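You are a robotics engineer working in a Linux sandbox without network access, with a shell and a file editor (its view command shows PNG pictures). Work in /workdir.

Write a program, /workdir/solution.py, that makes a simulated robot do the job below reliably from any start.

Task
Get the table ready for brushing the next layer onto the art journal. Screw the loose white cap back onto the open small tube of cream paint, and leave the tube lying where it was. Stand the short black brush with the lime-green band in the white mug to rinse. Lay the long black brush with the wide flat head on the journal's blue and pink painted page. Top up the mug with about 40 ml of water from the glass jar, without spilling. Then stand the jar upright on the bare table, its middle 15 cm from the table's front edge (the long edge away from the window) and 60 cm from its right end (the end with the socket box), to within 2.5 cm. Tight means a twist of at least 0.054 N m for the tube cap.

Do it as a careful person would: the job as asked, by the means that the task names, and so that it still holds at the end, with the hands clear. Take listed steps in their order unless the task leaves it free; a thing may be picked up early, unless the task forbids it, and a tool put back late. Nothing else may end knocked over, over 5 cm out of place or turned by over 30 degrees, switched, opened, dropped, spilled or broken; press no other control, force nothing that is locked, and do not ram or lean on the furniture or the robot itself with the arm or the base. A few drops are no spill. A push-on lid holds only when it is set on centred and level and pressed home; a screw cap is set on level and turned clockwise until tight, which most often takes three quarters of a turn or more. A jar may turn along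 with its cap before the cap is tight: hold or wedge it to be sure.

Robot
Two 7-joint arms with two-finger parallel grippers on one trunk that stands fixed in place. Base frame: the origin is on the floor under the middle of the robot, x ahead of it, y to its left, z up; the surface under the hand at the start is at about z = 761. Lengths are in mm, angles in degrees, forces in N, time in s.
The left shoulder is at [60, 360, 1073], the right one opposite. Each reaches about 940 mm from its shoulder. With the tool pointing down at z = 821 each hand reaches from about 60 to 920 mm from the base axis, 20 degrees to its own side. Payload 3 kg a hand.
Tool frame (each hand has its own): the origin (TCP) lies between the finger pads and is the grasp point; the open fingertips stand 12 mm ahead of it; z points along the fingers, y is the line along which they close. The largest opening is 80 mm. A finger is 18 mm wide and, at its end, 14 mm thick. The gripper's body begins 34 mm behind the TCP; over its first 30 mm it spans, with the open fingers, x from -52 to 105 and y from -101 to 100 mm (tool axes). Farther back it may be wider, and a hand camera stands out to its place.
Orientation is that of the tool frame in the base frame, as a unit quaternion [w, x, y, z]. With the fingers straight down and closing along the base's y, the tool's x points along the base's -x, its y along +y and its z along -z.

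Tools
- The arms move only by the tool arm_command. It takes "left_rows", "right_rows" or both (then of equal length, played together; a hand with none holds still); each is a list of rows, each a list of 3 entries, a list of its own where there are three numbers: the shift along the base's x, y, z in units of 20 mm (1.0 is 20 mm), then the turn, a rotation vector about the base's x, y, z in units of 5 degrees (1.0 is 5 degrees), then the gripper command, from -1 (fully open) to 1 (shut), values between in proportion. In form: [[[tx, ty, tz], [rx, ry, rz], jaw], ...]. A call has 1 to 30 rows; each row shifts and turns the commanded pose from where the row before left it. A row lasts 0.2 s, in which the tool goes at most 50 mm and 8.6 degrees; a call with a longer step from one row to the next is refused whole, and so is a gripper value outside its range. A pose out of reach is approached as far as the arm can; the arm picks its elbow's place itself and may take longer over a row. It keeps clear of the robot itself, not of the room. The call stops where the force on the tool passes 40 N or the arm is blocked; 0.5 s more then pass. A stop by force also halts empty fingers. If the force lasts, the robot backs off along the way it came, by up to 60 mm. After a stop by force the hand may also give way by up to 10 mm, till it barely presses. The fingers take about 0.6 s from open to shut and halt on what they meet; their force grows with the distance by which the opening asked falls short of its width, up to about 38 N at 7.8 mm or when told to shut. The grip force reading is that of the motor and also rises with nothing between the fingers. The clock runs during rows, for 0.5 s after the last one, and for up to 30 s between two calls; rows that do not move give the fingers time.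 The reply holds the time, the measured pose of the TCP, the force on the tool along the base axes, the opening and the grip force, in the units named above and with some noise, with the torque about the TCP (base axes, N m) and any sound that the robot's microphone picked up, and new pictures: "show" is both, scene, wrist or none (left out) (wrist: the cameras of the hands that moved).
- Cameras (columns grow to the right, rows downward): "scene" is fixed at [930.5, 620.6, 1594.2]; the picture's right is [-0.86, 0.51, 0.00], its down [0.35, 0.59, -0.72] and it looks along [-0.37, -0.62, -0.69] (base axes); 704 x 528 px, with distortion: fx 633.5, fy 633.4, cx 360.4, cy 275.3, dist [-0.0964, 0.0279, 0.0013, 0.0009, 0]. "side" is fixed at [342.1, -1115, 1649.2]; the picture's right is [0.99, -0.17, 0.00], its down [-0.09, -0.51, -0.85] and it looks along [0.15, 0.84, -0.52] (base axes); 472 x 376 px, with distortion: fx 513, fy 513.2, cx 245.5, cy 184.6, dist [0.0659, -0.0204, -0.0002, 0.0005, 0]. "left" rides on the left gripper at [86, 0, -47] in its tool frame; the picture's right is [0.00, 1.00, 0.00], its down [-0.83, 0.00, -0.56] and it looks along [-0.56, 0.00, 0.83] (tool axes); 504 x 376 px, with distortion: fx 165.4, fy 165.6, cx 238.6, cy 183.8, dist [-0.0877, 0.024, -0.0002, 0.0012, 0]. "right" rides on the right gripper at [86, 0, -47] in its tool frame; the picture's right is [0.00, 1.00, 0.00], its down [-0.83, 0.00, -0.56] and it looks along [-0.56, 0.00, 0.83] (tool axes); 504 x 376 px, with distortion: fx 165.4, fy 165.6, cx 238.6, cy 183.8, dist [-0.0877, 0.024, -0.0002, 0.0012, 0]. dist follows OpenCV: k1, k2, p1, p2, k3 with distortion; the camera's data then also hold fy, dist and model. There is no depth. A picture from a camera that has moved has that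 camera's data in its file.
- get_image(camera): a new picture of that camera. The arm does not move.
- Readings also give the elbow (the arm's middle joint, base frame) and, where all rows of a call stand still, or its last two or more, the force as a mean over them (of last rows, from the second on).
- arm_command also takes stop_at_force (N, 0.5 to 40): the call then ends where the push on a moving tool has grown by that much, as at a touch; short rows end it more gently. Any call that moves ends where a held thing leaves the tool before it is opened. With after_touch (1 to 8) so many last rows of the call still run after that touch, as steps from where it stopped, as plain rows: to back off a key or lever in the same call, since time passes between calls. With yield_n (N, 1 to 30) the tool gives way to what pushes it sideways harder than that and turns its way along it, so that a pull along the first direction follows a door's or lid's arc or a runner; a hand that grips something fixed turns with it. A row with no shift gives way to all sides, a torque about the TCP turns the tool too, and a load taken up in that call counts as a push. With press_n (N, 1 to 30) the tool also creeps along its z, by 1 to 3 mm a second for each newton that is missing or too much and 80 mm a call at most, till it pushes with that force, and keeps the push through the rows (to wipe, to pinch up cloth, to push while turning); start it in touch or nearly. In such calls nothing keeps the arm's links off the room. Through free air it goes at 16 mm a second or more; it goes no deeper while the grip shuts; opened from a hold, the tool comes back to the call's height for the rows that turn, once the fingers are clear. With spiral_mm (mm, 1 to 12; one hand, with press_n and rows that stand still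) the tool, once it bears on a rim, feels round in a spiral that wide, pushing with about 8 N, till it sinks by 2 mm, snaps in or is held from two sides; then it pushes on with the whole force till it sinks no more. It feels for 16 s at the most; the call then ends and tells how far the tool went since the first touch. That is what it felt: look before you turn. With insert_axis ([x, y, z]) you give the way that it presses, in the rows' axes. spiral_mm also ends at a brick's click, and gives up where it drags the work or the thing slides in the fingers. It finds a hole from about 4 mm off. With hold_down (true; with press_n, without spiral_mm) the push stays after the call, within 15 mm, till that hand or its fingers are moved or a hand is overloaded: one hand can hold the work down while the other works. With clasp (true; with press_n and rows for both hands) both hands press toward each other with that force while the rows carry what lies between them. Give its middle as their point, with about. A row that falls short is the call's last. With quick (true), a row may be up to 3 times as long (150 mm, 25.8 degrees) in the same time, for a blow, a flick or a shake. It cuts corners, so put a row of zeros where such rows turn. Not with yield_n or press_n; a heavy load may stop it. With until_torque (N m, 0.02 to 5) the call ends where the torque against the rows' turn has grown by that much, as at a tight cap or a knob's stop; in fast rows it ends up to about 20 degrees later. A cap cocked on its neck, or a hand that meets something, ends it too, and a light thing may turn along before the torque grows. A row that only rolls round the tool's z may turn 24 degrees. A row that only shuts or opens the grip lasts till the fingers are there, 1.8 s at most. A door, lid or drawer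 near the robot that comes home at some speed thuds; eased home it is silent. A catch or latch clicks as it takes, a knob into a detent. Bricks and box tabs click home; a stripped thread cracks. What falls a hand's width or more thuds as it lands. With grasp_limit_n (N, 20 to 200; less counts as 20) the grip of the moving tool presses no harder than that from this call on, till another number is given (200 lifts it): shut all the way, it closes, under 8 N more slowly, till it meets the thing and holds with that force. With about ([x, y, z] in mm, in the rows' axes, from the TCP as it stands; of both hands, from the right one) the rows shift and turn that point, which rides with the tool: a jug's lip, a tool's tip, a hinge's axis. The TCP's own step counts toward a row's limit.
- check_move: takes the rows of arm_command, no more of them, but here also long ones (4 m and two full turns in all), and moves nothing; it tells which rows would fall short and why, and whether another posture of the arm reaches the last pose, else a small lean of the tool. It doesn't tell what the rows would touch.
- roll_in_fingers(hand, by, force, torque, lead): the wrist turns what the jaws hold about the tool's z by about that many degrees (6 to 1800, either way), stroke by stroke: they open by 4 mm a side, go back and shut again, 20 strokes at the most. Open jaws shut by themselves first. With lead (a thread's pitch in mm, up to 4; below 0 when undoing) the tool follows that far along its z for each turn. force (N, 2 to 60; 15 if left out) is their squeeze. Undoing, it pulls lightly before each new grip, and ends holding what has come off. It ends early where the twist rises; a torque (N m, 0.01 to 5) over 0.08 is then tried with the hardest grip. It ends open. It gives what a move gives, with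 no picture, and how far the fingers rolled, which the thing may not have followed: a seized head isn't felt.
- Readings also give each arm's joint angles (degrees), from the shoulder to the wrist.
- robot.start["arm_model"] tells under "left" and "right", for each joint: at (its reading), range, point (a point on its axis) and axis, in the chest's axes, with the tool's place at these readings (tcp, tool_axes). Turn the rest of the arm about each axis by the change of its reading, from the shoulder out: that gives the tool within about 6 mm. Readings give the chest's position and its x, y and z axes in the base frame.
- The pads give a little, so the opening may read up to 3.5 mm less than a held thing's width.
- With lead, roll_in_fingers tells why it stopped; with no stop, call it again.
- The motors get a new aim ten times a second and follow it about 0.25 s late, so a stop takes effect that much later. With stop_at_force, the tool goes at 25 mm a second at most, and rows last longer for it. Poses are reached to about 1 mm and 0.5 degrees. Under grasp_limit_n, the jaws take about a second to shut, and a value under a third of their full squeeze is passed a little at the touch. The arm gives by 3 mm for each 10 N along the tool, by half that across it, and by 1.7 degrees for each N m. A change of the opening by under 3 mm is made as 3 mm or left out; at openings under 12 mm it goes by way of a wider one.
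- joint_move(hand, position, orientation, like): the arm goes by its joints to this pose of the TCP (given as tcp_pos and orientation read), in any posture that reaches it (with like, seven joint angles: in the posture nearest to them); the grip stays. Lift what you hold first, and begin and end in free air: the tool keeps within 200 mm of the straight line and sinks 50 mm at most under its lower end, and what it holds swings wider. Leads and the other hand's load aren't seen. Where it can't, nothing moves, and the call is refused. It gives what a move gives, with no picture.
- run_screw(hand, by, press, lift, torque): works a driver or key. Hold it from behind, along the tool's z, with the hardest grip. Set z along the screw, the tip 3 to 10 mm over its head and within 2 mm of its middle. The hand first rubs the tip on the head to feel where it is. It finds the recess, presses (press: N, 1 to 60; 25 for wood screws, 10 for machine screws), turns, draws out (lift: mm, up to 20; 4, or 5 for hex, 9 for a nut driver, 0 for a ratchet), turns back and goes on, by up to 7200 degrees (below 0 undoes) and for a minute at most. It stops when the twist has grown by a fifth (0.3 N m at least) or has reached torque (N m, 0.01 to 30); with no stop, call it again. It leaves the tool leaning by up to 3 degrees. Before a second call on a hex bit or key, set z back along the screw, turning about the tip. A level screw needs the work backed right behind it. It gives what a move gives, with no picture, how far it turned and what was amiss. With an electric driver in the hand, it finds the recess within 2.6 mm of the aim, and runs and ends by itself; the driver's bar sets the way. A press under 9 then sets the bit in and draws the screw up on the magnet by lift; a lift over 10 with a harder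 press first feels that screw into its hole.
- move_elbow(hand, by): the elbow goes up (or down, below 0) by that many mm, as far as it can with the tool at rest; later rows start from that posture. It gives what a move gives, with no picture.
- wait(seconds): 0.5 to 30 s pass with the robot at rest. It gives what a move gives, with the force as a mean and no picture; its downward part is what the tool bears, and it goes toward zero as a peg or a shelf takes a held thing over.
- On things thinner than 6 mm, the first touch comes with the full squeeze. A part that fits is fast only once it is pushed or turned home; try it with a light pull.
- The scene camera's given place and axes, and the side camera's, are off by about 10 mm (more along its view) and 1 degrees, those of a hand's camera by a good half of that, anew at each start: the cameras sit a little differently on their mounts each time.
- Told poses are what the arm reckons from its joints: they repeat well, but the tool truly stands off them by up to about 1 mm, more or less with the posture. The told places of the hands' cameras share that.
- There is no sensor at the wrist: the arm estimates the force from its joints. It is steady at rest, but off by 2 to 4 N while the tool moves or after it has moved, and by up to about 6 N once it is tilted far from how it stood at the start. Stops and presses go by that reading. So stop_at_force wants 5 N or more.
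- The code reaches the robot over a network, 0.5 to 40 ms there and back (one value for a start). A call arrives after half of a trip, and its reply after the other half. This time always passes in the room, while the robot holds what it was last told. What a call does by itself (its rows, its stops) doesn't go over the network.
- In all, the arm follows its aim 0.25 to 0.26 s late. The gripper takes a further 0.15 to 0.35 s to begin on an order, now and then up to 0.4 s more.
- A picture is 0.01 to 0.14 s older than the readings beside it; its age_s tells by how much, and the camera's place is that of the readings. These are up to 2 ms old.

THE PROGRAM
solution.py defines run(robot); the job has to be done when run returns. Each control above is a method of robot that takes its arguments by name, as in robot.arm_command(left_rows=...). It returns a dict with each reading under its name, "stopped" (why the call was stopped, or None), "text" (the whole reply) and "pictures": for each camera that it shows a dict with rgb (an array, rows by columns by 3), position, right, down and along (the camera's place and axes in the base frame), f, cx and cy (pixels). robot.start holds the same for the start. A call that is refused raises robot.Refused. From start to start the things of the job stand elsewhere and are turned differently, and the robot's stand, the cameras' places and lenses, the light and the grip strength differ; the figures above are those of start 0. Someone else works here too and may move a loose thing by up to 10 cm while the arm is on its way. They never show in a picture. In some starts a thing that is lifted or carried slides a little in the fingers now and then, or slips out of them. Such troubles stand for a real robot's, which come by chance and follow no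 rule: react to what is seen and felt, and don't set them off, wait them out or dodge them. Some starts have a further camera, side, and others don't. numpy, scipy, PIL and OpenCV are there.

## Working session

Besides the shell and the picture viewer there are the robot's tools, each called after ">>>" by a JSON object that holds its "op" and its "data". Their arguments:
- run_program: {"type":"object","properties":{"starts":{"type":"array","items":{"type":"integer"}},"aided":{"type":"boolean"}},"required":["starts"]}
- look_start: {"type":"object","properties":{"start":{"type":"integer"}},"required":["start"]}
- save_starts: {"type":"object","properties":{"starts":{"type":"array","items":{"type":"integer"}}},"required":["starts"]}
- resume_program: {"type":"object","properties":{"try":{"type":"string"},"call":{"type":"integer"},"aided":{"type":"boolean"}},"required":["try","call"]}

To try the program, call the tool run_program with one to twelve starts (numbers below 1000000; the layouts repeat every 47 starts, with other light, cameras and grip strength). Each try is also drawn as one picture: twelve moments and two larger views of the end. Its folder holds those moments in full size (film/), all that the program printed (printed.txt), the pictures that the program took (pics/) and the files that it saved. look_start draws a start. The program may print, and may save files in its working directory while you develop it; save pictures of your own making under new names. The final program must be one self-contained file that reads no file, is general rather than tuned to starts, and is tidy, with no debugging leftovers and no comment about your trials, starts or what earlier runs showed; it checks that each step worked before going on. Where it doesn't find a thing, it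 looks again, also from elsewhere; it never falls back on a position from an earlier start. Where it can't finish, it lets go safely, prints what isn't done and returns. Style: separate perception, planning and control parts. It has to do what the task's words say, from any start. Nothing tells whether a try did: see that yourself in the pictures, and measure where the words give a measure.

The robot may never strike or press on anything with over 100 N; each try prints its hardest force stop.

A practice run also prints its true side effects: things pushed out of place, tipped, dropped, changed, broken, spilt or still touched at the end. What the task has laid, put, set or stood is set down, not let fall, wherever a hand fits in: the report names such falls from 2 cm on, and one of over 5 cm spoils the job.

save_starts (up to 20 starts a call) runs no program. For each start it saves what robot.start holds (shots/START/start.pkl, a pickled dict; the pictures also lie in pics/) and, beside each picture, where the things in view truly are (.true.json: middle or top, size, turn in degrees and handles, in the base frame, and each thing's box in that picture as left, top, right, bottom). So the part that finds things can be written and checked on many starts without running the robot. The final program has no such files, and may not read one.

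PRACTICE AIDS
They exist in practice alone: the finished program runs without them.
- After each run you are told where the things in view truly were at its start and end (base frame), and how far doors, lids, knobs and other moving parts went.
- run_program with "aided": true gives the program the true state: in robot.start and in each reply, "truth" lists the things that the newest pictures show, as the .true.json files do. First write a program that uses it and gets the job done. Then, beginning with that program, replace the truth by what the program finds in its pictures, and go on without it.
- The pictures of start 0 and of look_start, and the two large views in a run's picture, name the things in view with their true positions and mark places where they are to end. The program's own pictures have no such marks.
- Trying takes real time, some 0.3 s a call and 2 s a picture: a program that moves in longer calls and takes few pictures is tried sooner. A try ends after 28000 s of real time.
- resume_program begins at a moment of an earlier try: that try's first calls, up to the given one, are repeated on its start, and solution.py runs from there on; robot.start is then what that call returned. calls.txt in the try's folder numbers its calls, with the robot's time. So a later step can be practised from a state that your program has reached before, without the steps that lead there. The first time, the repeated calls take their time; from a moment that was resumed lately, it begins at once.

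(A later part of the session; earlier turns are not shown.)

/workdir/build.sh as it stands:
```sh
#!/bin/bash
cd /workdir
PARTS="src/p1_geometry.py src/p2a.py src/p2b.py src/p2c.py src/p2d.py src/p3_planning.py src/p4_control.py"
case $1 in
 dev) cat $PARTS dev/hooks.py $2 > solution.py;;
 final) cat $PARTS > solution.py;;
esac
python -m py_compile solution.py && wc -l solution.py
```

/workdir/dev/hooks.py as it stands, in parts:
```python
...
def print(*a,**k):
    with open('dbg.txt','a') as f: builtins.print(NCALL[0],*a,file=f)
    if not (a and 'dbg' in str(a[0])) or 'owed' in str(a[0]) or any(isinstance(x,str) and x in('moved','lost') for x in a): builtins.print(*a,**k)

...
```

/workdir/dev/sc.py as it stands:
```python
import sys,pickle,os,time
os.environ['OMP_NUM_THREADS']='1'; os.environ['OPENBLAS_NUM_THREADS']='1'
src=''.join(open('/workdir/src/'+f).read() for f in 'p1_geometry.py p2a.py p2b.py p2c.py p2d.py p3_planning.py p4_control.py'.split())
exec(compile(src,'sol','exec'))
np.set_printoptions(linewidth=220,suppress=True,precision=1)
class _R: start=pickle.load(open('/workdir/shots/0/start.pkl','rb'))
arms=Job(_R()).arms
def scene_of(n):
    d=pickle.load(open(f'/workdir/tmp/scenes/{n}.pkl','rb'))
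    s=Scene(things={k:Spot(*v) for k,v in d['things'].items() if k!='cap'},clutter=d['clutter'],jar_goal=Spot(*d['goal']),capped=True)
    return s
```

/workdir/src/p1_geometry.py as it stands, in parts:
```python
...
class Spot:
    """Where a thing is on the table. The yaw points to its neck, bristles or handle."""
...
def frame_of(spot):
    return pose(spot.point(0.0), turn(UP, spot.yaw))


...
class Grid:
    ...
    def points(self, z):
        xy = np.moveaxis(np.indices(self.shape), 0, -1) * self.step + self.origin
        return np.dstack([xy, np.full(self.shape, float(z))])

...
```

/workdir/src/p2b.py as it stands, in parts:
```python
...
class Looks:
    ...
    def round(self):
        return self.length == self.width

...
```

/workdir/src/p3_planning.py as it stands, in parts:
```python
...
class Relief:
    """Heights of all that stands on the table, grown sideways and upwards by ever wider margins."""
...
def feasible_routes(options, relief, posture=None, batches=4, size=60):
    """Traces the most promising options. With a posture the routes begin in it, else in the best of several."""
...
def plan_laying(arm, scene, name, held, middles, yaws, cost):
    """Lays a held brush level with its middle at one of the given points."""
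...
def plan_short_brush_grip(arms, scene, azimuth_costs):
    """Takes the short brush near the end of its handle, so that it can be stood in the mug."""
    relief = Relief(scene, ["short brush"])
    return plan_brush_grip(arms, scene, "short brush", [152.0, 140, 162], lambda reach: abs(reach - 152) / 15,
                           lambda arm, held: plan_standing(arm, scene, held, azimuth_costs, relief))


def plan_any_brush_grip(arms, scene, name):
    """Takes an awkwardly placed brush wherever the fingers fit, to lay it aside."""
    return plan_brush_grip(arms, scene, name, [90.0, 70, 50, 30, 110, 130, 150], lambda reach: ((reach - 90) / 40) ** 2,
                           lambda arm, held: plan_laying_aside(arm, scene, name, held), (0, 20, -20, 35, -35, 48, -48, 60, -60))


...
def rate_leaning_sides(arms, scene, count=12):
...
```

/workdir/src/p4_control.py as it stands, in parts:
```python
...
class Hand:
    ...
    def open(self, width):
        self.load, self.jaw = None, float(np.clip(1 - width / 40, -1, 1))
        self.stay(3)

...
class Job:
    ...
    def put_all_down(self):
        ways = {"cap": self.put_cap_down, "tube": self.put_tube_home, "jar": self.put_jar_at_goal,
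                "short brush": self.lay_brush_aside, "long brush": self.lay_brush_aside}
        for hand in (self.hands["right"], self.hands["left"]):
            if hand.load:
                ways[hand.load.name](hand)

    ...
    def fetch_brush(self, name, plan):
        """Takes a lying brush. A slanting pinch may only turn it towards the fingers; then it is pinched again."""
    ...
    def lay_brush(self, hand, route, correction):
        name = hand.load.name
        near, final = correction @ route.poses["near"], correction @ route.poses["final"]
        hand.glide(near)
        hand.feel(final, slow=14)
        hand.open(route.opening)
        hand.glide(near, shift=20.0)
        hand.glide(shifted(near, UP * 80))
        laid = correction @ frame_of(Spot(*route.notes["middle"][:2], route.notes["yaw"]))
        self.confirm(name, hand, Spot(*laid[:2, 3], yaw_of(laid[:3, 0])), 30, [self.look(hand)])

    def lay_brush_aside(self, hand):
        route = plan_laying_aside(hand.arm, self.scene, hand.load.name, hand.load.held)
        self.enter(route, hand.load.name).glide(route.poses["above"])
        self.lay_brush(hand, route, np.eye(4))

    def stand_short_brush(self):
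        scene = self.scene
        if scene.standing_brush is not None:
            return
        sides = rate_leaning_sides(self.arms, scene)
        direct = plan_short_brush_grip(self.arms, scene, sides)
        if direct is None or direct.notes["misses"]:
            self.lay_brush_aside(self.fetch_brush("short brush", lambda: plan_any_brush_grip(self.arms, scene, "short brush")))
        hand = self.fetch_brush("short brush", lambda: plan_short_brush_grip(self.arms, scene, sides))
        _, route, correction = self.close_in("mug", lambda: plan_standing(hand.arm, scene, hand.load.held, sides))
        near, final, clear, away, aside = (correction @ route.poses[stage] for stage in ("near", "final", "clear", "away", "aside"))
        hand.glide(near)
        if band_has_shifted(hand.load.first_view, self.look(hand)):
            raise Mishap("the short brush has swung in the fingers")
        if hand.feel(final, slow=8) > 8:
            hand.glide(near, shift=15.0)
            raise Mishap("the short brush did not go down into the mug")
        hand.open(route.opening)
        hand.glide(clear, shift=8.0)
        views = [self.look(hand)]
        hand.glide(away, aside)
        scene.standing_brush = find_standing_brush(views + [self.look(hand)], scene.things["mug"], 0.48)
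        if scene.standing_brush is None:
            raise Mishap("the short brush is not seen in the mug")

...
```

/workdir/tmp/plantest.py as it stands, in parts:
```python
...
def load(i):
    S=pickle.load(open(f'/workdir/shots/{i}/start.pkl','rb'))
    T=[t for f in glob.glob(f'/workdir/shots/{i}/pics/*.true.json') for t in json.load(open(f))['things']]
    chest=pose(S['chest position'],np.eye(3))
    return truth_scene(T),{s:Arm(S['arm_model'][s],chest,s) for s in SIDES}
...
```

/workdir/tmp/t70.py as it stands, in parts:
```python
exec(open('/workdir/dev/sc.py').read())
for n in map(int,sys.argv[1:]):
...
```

```bash
cd /workdir; cp -r src tmp/src_bak45; sed -n 250,286p src/p3_planning.py; grep -n "cost_with_load\|plan_laying" src/*.py dev/*.py; grep -n "class Spot" -A32 src/*.py | head -60
```

```text
def feasible_routes(options, relief, posture=None, batches=4, size=60):
    """Traces the most promising options. With a posture the routes begin in it, else in the best of several."""
    options, routes = options.screened(relief), []
    names = list(options.poses)
    pivot = 0 if posture is not None else names.index(options.tightest)
    if posture is None and len(options.cost):
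        options = options.subset(np.arange(min(len(options.cost), 1500)))
        options = options.subset(options.arm.postures(options.poses[options.tightest], np.zeros(len(options.cost)))[1] < 12)
    for first in range(0, min(len(options.cost), batches * size), size):
        if routes and min(route.cost for route in routes) < options.cost[first] + 1:
            break
        index = np.arange(first, min(first + size, len(options.cost)))
        if posture is None:
            index, swivels, twists = combinations(index, [-70.0, -35.0, 0.0, 35.0, 70.0], options.twists)
            q, error = options.arm.postures(options.poses[options.tightest][index], swivels, twists)
            usable = (error < 0.5) & np.isfinite(options.arm.strain(q, options.arm.forward(q)[1]))
            index, q = index[usable], q[usable]
        else:
            q = np.tile(posture, (len(index), 1))
        if not len(index):
            continue
        batch = options.subset(index)
        earlier, cost_before = batch.traced(relief, q, names[pivot::-1])
        later, cost_after = batch.traced(relief, q, names[pivot:])
        cost = np.maximum(cost_before, cost_after)
        usable = np.isfinite(cost)
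        if usable.any():
            cost[usable] = np.maximum(cost[usable], batch.subset(usable).cost_if_drifting(relief, earlier[names[0]][usable]))
        cost += batch.cost
        routes += [Route(options.arm.side, entries(batch.poses, i), entries(earlier | later, i), cost[i], options.opening,
                         entries(batch.notes, i))
                   for i in np.flatnonzero(usable)]
    return sorted(routes, key=lambda route: route.cost)


src/p3_planning.py:324:def cost_with_load(route):
src/p3_planning.py:494:def plan_laying(arm, scene, name, held, middles, yaws, cost):
src/p3_planning.py:507:    return min(feasible_routes(options, Relief(scene, [name])), key=cost_with_load, default=None)
src/p3_planning.py:510:def plan_laying_aside(arm, scene, name, held):
src/p3_planning.py:516:    return plan_laying(arm, scene, name, held, middles, yaw, cost)
src/p3_planning.py:519:def plan_laying_on_page(arm, scene, held):
src/p3_planning.py:524:    return plan_laying(arm, scene, "long brush", held, middles, page.yaw + slant + flip, cost)
src/p3_planning.py:591:                           lambda arm, held: plan_laying_aside(arm, scene, name, held), (0, 20, -20, 35, -35, 48, -48, 60, -60))
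src/p3_planning.py:618:                           lambda arm, held: plan_laying_on_page(arm, scene, held), (0, 20, -20, 35, -35))
src/p4_control.py:472:        route = plan_laying_aside(hand.arm, self.scene, hand.load.name, hand.load.held)
src/p4_control.py:504:        _, route, correction = self.close_in("page", lambda: plan_laying_on_page(hand.arm, scene, hand.load.held))
src/p1_geometry.py:46:class Spot:
src/p1_geometry.py-47-    """Where a thing is on the table. The yaw points to its neck, bristles or handle."""
src/p1_geometry.py-48-    x: float
src/p1_geometry.py-49-    y: float
src/p1_geometry.py-50-    yaw: float = 0.0
src/p1_geometry.py-51-
src/p1_geometry.py-52-    @property
src/p1_geometry.py-53-    def along(self):
src/p1_geometry.py-54-        return heading(self.yaw)
src/p1_geometry.py-55-
src/p1_geometry.py-56-    def point(self, z, ahead=0.0):
src/p1_geometry.py-57-        return np.array([self.x, self.y, 0.0]) + np.multiply.outer(z, UP) + np.multiply.outer(ahead, self.along)
src/p1_geometry.py-58-
src/p1_geometry.py-59-    def distance(self, other):
src/p1_geometry.py-60-        return float(np.hypot(self.x - other.x, self.y - other.y))
src/p1_geometry.py-61-
src/p1_geometry.py-62-    def differs(self, other, reach=10.0, angle=15.0):
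src/p1_geometry.py-63-        return self.distance(other) > reach or abs(wrap(self.yaw - other.yaw)) > angle
src/p1_geometry.py-64-
src/p1_geometry.py-65-
src/p1_geometry.py-66-@dataclass
src/p1_geometry.py-67-class Scene:
src/p1_geometry.py-68-    """All that is known of the table."""
src/p1_geometry.py-69-    things: dict = field(default_factory=dict)
src/p1_geometry.py-70-    clutter: np.ndarray = None
src/p1_geometry.py-71-    capped: bool = False
src/p1_geometry.py-72-    standing_brush: np.ndarray = None
src/p1_geometry.py-73-    jar_goal: Spot = None
src/p1_geometry.py-74-    missed_pinches: list = field(default_factory=list)
src/p1_geometry.py-75-
src/p1_geometry.py-76-
src/p1_geometry.py-77-def unit(v):
src/p1_geometry.py-78-    v = np.asarray(v, float)
```

```bash
cd /workdir; python - <<'E'
p='src/p3_planning.py'; s=open(p).read()
s=s.replace('''def plan_laying(arm, scene, name, held, middles, yaws, cost):
    """Lays a held brush level with its middle at one of the given points."""''','''def laying_routes(arm, scene, name, held, middles, yaws, cost):
    """Ways to lay a held brush level with its middle at one of the given points, the best first."""''')
s=s.replace('''    return min(feasible_routes(options, Relief(scene, [name])), key=cost_with_load, default=None)


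def plan_laying_aside(arm, scene, name, held):
    """Lays a brush on the bare table near the robot, where it is easy to take again."""''','''    return sorted(feasible_routes(options, Relief(scene, [name])), key=cost_with_load)


def laid_spot(route):
    return Spot(*route.notes["middle"][:2], route.notes["yaw"])


def aside_routes(arm, scene, name, held):
    """Ways to lay a brush on the bare table near the robot, where it is easy to take again."""''')
s=s.replace('''    return plan_laying(arm, scene, name, held, middles, yaw, cost)
''','''    return laying_routes(arm, scene, name, held, middles, yaw, cost)


def plan_laying_aside(arm, scene, name, held):
    return next(iter(aside_routes(arm, scene, name, held)), None)


def plan_regrip(arms, side, scene, held, azimuth_costs):
    """Lays the short brush aside, if possible where it can then be taken well for standing it in the mug."""
    routes, tried = aside_routes(arms[side], scene, "short brush", held), []
    for route in routes:
        if laid_spot(route) not in tried and len(tried) < 20:
            tried.append(laid_spot(route))
            grip = plan_short_brush_grip(arms, replace(scene, things=scene.things | {"short brush": tried[-1]}), azimuth_costs)
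            if grip and grip.cost < 10 and not grip.notes["misses"]:
                return route
    return next(iter(routes), None)
''')
s=s.replace('''    return plan_laying(arm, scene, "long brush", held, middles, page.yaw + slant + flip, cost)''','''    return next(iter(laying_routes(arm, scene, "long brush", held, middles, page.yaw + slant + flip, cost)), None)''')
open(p,'w').write(s)
p='src/p4_control.py'; s=open(p).read()
s=s.replace('''frame_of(Spot(*route.notes["middle"][:2], route.notes["yaw"]))''','frame_of(laid_spot(route))')
s=s.replace('''    def lay_brush_aside(self, hand):
        route = plan_laying_aside(hand.arm, self.scene, hand.load.name, hand.load.held)
''','''    def lay_brush_aside(self, hand, route=None):
        route = route or plan_laying_aside(hand.arm, self.scene, hand.load.name, hand.load.held)
''')
s=s.replace('''            self.lay_brush_aside(self.fetch_brush("short brush", lambda: plan_any_brush_grip(self.arms, scene, "short brush")))
''','''            hand = self.fetch_brush("short brush", lambda: plan_any_brush_grip(self.arms, scene, "short brush"))
            self.lay_brush_aside(hand, plan_regrip(self.arms, hand.side, scene, hand.load.held, sides))
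''')
open(p,'w').write(s)
E
diff -r tmp/src_bak45 src; sed -n 36,47p src/p4_control.py
cat > tmp/t71.py <<'E'
exec(open('/workdir/dev/sc.py').read())
for n in map(int,sys.argv[1:]):
    s=scene_of(n); sides=rate_leaning_sides(arms,s)
    a=plan_any_brush_grip(arms,s,'short brush')
    out=[n,'any',a and (a.side,a.notes['shape'])]
    t=time.time()
    if a:
        s1=replace(s,things={k:v for k,v in s.things.items() if k!='short brush'})
        l=plan_regrip(arms,a.side,s1,a.notes['held'],sides)
        dt=time.time()-t
        s2=replace(s,things=s.things|{'short brush':laid_spot(l)})
        d2=plan_short_brush_grip(arms,s2,sides)
        out+=['aside',l.notes['middle'][:2],l.notes['yaw'],round(l.cost,1),'then',d2 and (d2.side,d2.notes['shape'],round(d2.cost,1)),round(dt)]
    print(*out,flush=True)
E
(python tmp/t71.py 12 1 11 > tmp/a.txt 2>&1 &) ; python tmp/t71.py 8 31 5; sleep 20; cat tmp/a.txt
```

```text
diff -r tmp/src_bak45/p3_planning.py src/p3_planning.py
494,495c494,495
< def plan_laying(arm, scene, name, held, middles, yaws, cost):
<     """Lays a held brush level with its middle at one of the given points."""
---
> def laying_routes(arm, scene, name, held, middles, yaws, cost):
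>     """Ways to lay a held brush level with its middle at one of the given points, the best first."""
507c507
<     return min(feasible_routes(options, Relief(scene, [name])), key=cost_with_load, default=None)
---
>     return sorted(feasible_routes(options, Relief(scene, [name])), key=cost_with_load)
510,511c510,515
< def plan_laying_aside(arm, scene, name, held):
<     """Lays a brush on the bare table near the robot, where it is easy to take again."""
---
> def laid_spot(route):
>     return Spot(*route.notes["middle"][:2], route.notes["yaw"])
> 
> 
> def aside_routes(arm, scene, name, held):
>     """Ways to lay a brush on the bare table near the robot, where it is easy to take again."""
516c520,536
<     return plan_laying(arm, scene, name, held, middles, yaw, cost)
---
>     return laying_routes(arm, scene, name, held, middles, yaw, cost)
> 
> 
> def plan_laying_aside(arm, scene, name, held):
>     return next(iter(aside_routes(arm, scene, name, held)), None)
> 
> 
> def plan_regrip(arms, side, scene, held, azimuth_costs):
>     """Lays the short brush aside, if possible where it can then be taken well for standing it in the mug."""
>     routes, tried = aside_routes(arms[side], scene, "short brush", held), []
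>     for route in routes:
>         if laid_spot(route) not in tried and len(tried) < 20:
>             tried.append(laid_spot(route))
>             grip = plan_short_brush_grip(arms, replace(scene, things=scene.things | {"short brush": tried[-1]}), azimuth_costs)
>             if grip and grip.cost < 10 and not grip.notes["misses"]:
>                 return route
>     return next(iter(routes), None)
524c544
<     return plan_laying(arm, scene, "long brush", held, middles, page.yaw + slant + flip, cost)
---
>     return next(iter(laying_routes(arm, scene, "long brush", held, middles, page.yaw + slant + flip, cost)), None)
diff -r tmp/src_bak45/p4_control.py src/p4_control.py
468c468
<         laid = correction @ frame_of(Spot(*route.notes["middle"][:2], route.notes["yaw"]))
---
>         laid = correction @ frame_of(laid_spot(route))
471,472c471,472
<     def lay_brush_aside(self, hand):
<         route = plan_laying_aside(hand.arm, self.scene, hand.load.name, hand.load.held)
---
>     def lay_brush_aside(self, hand, route=None):
>         route = route or plan_laying_aside(hand.arm, self.scene, hand.load.name, hand.load.held)
483c483,484
<             self.lay_brush_aside(self.fetch_brush("short brush", lambda: plan_any_brush_grip(self.arms, scene, "short brush")))
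---
>             hand = self.fetch_brush("short brush", lambda: plan_any_brush_grip(self.arms, scene, "short brush"))
>             self.lay_brush_aside(hand, plan_regrip(self.arms, hand.side, scene, hand.load.held, sides))

class Hand:
    """One arm with its gripper and camera."""

    def __init__(self, robot, readings, side):
        self.robot, self.readings, self.side = robot, readings, side
        chest = pose(readings["chest position"], np.transpose(readings["chest axes"]))
        self.arm = Arm(readings["arm_model"][side], chest, side)
        self.jaw = -1.0
        self.load = None
        self.parked = False

8 any ('left', array([90.,  0.,  0.,  0.,  0.])) aside [ 412.3 -138. ] 30.0 0.9 then ('right', array([152., -22.,   0.,   0.,   0.]), np.float64(5.3)) 11
31 any ('left', array([90.,  0.,  0.,  0.,  0.])) aside [ 462.7 -196. ] -30.0 0.3 then ('right', array([152.,   0.,   0.,   0.,   0.]), np.float64(4.8)) 1
5 any ('left', array([90.,  0.,  0.,  0.,  0.])) aside [ 410.8 -148. ] 0.0 0.0 then ('left', array([152.,  22., 180.,   0.,   0.]), np.float64(1.7)) 2
12 any ('left', array([90.,  0.,  0.,  0.,  0.])) aside [ 371.8 -190. ] -60.0 1.3 then ('right', array([152.,  22., 180.,   0.,   0.]), np.float64(3.9)) 10
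1 any ('left', array([90.,  0.,  0.,  0.,  0.])) aside [ 460.5 -196. ] 0.0 0.0 then ('right', array([152., -12.,   0.,   0.,   0.]), np.float64(5.3)) 1
11 any ('right', array([ 90. , -12. , 180. ,   4.5,  20. ])) aside [ 411.2 -188. ] 0.0 1.2 then ('left', array([152.,  22., 180.,   0.,   0.]), np.float64(1.6)) 2
```

```bash
cd /workdir; ./build.sh dev
```

```text
2381 solution.py
```

>>> {"op": "run_program", "data": {"starts": [200,196,199], "aided": true}}

```text
start 200: the program ran to its end; ended at 796 s after 446 calls; force stops 0; side effects: none; picture: runs/046_start200/film.png
truly, at the start (base frame, mm): small cream paint tube middle [430.0, 80.0, 772.0], turned -90.0 degrees; lime-banded brush middle [638.0, -71.0, 766.0], turned 1.0 degrees; rinsing mug middle [930.0, -86.0, 810.0], turned -10.0 degrees; wide flat brush middle [623.0, -254.0, 767.0], turned 18.0 degrees; art journal middle [667.0, 22.0, 766.0], turned -89.0 degrees; water jar middle [831.0, -275.0, 825.0], turned 115.0 degrees; table front top [345.0, 0.0, 760.0], turned -90.0 degrees; pink grid ruler middle [524.0, 129.0, 762.0], turned -91.0 degrees; clip lever middle [670.0, 101.0, 777.0], turned to -1.5 degrees (shut -31.0, open 30.0); bulldog clip middle [669.0, 110.0, 769.0], turned -89.0 degrees; painted page middle [667.0, 23.0, 771.0], turned to -0.0 degrees (shut 0.0, open 180.0); ribbon offcut middle [573.0, 271.0, 762.0], its own corners [[555.0, 288.0, 762.0], [578.0, 250.0, 762.0], [591.0, 255.0, 762.0], [568.0, 293.0, 762.0]], 100% lying open; large pink paint tube middle [682.0, 187.0, 774.0], turned -82.0 degrees; cream paint dab middle [589.0, -162.0, 765.0], slid to -0.0 (shut 0.0, open 1.0); peach paint dab middle [615.0, -168.0, 765.0], slid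 to -0.0 (shut 0.0, open 1.0); large peach paint tube middle [686.0, 240.0, 774.0], turned -90.0 degrees
truly, at the end (base frame, mm): small cream paint tube middle [431.0, 78.0, 772.0], turned -89.0 degrees; lime-banded brush middle [926.0, -79.0, 847.0], turned -92.0 degrees; rinsing mug middle [930.0, -86.0, 810.0], turned -10.0 degrees; wide flat brush middle [656.0, 23.0, 777.0], turned 24.0 degrees; art journal middle [667.0, 22.0, 766.0], turned -89.0 degrees; water jar middle [369.0, -249.0, 824.0], turned -152.0 degrees; table front top [345.0, 0.0, 760.0], turned -90.0 degrees; white canvas board middle [562.0, 530.0, 761.0], turned -87.0 degrees; large white paint tube middle [578.0, 666.0, 773.0], turned -91.0 degrees
truly, parts that move: clip lever turns from -31 (shut) to 30 (open) degrees: -1.5 at the start, -31 to -1.5 on the way, -31 at the end; painted page turns from 0 (shut) to 180 (open) degrees: -0 at the start, -0 to -0 on the way, -0 at the end; cream paint dab slides from 0 (shut) to 1 (open) mm: -0 at the start, -0 to -0 on the way, -0 at the end; peach paint dab slides from 0 (shut) to 1 (open) mm: -0 at the start, -0 to -0 on the way, -0 at the end; wooden bristle brush bristles turns from -45 (shut) to 45 (open) degrees: 0 at the start, 0 to 0 on the way, 0 at the end; pink paint dab slides from 0 (shut) to 1 (open) mm: -0 at the start, -0 to -0 on the way, -0 at the end; red paint dab slides from 0 (shut) to 1 (open) mm: -0 at the start, -0 to -0 on the way, -0 at the end; wide flat brush bristles turns from -45 (shut) to 45 (open) degrees: 0.1 at the start, -2.3 to 0.1 on the way, 0.1 at the end
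  STOP 103 arm_command stopped in row 8 (right hand): the held thing left the tool; the commanded pose is now the measured one
trouble: the cap slipped out of the fingers
  STOP 197 roll_in_fingers the twist at the wrist rose to the torque asked for
  STOP 229 arm_command stopped in row 5 (right hand): the held thing left the tool; the commanded pose is now the measured one
trouble: the short brush slipped out of the fingers
  dbg owed 40.0 179.9
  dbg owed -0.7 139.1
all done
cpu 133

start 196: the program ran to its end; ended at 500 s after 277 calls; force stops 0; side effects: none; picture: runs/046_start196/film.png
truly, at the start (base frame, mm): small cream paint tube middle [430.0, 130.0, 772.0], turned -90.0 degrees; lime-banded brush middle [709.0, -34.0, 766.0], turned 2.0 degrees; rinsing mug middle [894.0, -96.0, 810.0], turned 19.0 degrees; wide flat brush middle [615.0, -257.0, 767.0], turned -21.0 degrees; art journal middle [667.0, 72.0, 766.0], turned -89.0 degrees; water jar middle [772.0, -284.0, 825.0], turned 96.0 degrees; table front top [345.0, 50.0, 760.0], turned -90.0 degrees; pink grid ruler middle [524.0, 179.0, 762.0], turned -91.0 degrees; clip lever middle [670.0, 151.0, 777.0], turned to -1.5 degrees (shut -31.0, open 30.0); painted page middle [667.0, 73.0, 771.0], turned to -0.0 degrees (shut 0.0, open 180.0); bulldog clip middle [669.0, 160.0, 769.0], turned -89.0 degrees; tube cap middle [400.0, -10.0, 769.0], turned -90.0 degrees; large pink paint tube middle [682.0, 237.0, 774.0], turned -82.0 degrees; ribbon offcut middle [573.0, 321.0, 762.0], its own corners [[555.0, 338.0, 762.0], [578.0, 300.0, 762.0], [591.0, 305.0, 762.0], [568.0, 343.0, 762.0]], 100% lying open; tube cap middle [743.0, 208.0, 779.0], turned 100.0 degrees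; large peach paint tube middle [686.0, 290.0, 774.0], turned -90.0 degrees
truly, at the end (base frame, mm): small cream paint tube middle [431.0, 128.0, 772.0], turned -91.0 degrees; lime-banded brush middle [913.0, -96.0, 843.0], turned -122.0 degrees; rinsing mug middle [894.0, -96.0, 810.0], turned 19.0 degrees; wide flat brush middle [676.0, 76.0, 777.0], turned -152.0 degrees; art journal middle [667.0, 72.0, 766.0], turned -89.0 degrees; water jar middle [371.0, -198.0, 824.0], turned -171.0 degrees; table front top [345.0, 50.0, 760.0], turned -90.0 degrees; white canvas board middle [562.0, 580.0, 761.0], turned -87.0 degrees
truly, parts that move: clip lever turns from -31 (shut) to 30 (open) degrees: -1.5 at the start, -31 to -1.5 on the way, -31 at the end; painted page turns from 0 (shut) to 180 (open) degrees: -0 at the start, -0 to -0 on the way, -0 at the end; lime-banded brush bristles turns from -45 (shut) to 45 (open) degrees: 0.1 at the start, -0.4 to 0.1 on the way, -0.4 at the end; cream paint dab slides from 0 (shut) to 1 (open) mm: -0 at the start, -0 to -0 on the way, -0 at the end; peach paint dab slides from 0 (shut) to 1 (open) mm: -0 at the start, -0 to -0 on the way, -0 at the end; pink paint dab slides from 0 (shut) to 1 (open) mm: -0 at the start, -0 to -0 on the way, -0 at the end; red paint dab slides from 0 (shut) to 1 (open) mm: -0 at the start, -0 to -0 on the way, -0 at the end; wide flat brush bristles turns from -45 (shut) to 45 (open) degrees: -0.3 at the start, -2 to 0.1 on the way, 0.1 at the end
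  STOP 92 roll_in_fingers the twist at the wrist rose to the torque asked for
  dbg owed 40.0 191.8
  dbg owed -5.8 145.9
all done
cpu 53

start 199: the program ran to its end; ended at 551 s after 308 calls; force stops 0; side effects: none; picture: runs/046_start199/film.png
truly, at the start (base frame, mm): small cream paint tube middle [430.0, 80.0, 772.0], turned -90.0 degrees; lime-banded brush middle [866.0, -156.0, 766.0], turned -175.0 degrees; rinsing mug middle [915.0, -24.0, 810.0], turned -179.0 degrees; wide flat brush middle [624.0, -295.0, 767.0], turned 23.0 degrees; art journal middle [667.0, 22.0, 766.0], turned -89.0 degrees; water jar middle [818.0, -267.0, 825.0], turned 16.0 degrees; table front top [345.0, 0.0, 760.0], turned -90.0 degrees; clip lever middle [670.0, 101.0, 777.0], turned to -1.5 degrees (shut -31.0, open 30.0); pink grid ruler middle [524.0, 129.0, 762.0], turned -91.0 degrees; bulldog clip middle [669.0, 110.0, 769.0], turned -89.0 degrees; large pink paint tube middle [682.0, 187.0, 774.0], turned -82.0 degrees; painted page middle [667.0, 23.0, 771.0], turned to -0.0 degrees (shut 0.0, open 180.0); tube cap middle [743.0, 158.0, 779.0], turned 100.0 degrees; large peach paint tube middle [686.0, 240.0, 774.0], turned -90.0 degrees; ribbon offcut middle [573.0, 271.0, 762.0], its own corners [[555.0, 288.0, 762.0], [578.0, 250.0, 762.0], [591.0, 255.0, 762.0], [568.0, 293.0, 762.0]], 100% lying open; nozzle cap middle [774.0, 201.0, 783.0], turned -82.0 degrees
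truly, at the end (base frame, mm): small cream paint tube middle [428.0, 78.0, 772.0], turned -90.0 degrees; lime-banded brush middle [925.0, 17.0, 848.0], turned -121.0 degrees; rinsing mug middle [915.0, -24.0, 810.0], turned -179.0 degrees; wide flat brush middle [679.0, 25.0, 777.0], turned -154.0 degrees; art journal middle [666.0, 24.0, 766.0], turned -88.0 degrees; water jar middle [372.0, -248.0, 824.0], turned -46.0 degrees; table front top [345.0, 0.0, 760.0], turned -90.0 degrees; white canvas board middle [562.0, 530.0, 761.0], turned -87.0 degrees; large white paint tube middle [578.0, 666.0, 773.0], turned -91.0 degrees
truly, parts that move: clip lever turns from -31 (shut) to 30 (open) degrees: -1.5 at the start, -31 to -1.2 on the way, -1.5 at the end; painted page turns from 0 (shut) to 180 (open) degrees: -0 at the start, -0 to -0 on the way, -0 at the end; wooden bristle brush bristles turns from -45 (shut) to 45 (open) degrees: 0 at the start, 0 to 0 on the way, 0 at the end; cream paint dab slides from 0 (shut) to 1 (open) mm: -0 at the start, -0 to -0 on the way, -0 at the end; peach paint dab slides from 0 (shut) to 1 (open) mm: -0 at the start, -0 to -0 on the way, -0 at the end; pink paint dab slides from 0 (shut) to 1 (open) mm: -0 at the start, -0 to -0 on the way, -0 at the end; red paint dab slides from 0 (shut) to 1 (open) mm: -0 at the start, -0 to -0 on the way, -0 at the end; wide flat brush bristles turns from -45 (shut) to 45 (open) degrees: 0.1 at the start, -0.2 to 0.1 on the way, 0.1 at the end
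  dbg follow relocate mug lost Spot(x=915.5, y=-4.9, yaw=-87.0)
  STOP 92 roll_in_fingers the twist at the wrist rose to the torque asked for
  dbg follow relocate mug lost Spot(x=915.5, y=-4.9, yaw=-87.0)
  dbg owed 40.0 195.1
  dbg owed -5.8 149.3
all done
cpu 57
```

```bash
cd /workdir; ./build.sh final; grep -n "dbg\|truth\|open(\"\|open('\|pickle\|print(" solution.py | head -30; grep -n -i "start [0-9]\|trial\|layout\|earlier run\|practice" solution.py | head; python -m pyflakes solution.py 2>&1 | head; awk 'length>140' solution.py | wc -l; sed -n 1,44p solution.py; tail -12 solution.py; md5sum solution.py
```

```text
2307 solution.py
1876:                print(f"trouble: {mishap}")
1891:                print(f"trouble: {mishap}")
2307:    print("not done: " + "; ".join(undone) if undone else "all done")
python3.13: No module named pyflakes
3
"""Gets the table ready for the next layer of the art journal.

The file has four parts: shared geometry, perception (pictures to measurements), planning
(measurements to tool routes) and control (routes to robot calls, with a check after each step).
Lengths are in mm, angles in degrees, volumes in ml; poses are 4x4 matrices in the base frame.
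"""
import copy
import itertools
from dataclasses import dataclass, field, replace

import cv2
import numpy as np
from scipy import ndimage
from scipy.optimize import brentq, least_squares
from scipy.spatial import cKDTree
from scipy.spatial.transform import Rotation

# ======================================================================================
# The job, the things and shared geometry
# ======================================================================================

POUR_ML = 40.0
JAR_FROM_FRONT, JAR_FROM_RIGHT = 150.0, 600.0
CAP_TORQUE, CAP_LEAD = 0.1, 3.0
TABLE = 761.0

CAP_RADIUS, CAP_HEIGHT = 18.0, 19.0
TUBE_LENGTH, TUBE_RADIUS, TUBE_SLOPE = 132.0, 17.5, 7.5
MUG_RADIUS, MUG_BORE, MUG_HEIGHT, MUG_FLOOR, MUG_HANDLE = 43.0, 39.0, 97.0, 7.0, 76.0
JAR_RADIUS, JAR_NECK, JAR_HEIGHT = 35.5, 31.5, 128.0
JAR_RINGS = ((29.3, 126.6, 1.5), (31.6, 118.8, 1.2), (31.1, 113.7, 1.4))
WATER_RADIUS = 32.9
JAR_BORE = ((4.0, 33.0), (94.0, 33.0), (111.0, 28.0), (128.0, 28.0))
PAGE_LENGTH, PAGE_WIDTH, PAGE_HEIGHT = 210.0, 148.0, 10.0
BRUSH_LENGTH = {"short brush": 174.0, "long brush": 230.0}
BRUSH_RADIUS = {"short brush": 3.5, "long brush": 5.0}

SIDES = ("left", "right")
UP = np.array([0.0, 0.0, 1.0])
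JAR_LIP = np.array([JAR_BORE[-1][1], 0.0, JAR_HEIGHT])
TOOL_DOWN = np.diag([-1.0, 1.0, -1.0])
CAMERA_ON_TOOL = np.array([86.0, 0.0, -47.0])


        hand.glide(backed_off(hand.pose), shift=12.0)


def run(robot):
    job = Job(robot)
    steps = {"screw the cap onto the tube": job.cap_tube,
             "stand the short brush in the mug": job.stand_short_brush,
             "lay the long brush on the page": job.lay_long_brush,
             "top up the mug and stand the jar in its place": job.pour_and_set_jar}
    undone = list(itertools.dropwhile(lambda task: job.persist(steps[task]), steps))
    job.finish()
    print("not done: " + "; ".join(undone) if undone else "all done")
9a75a8ddc4c1477f3fc3c9ba5485c1cb  solution.py
```

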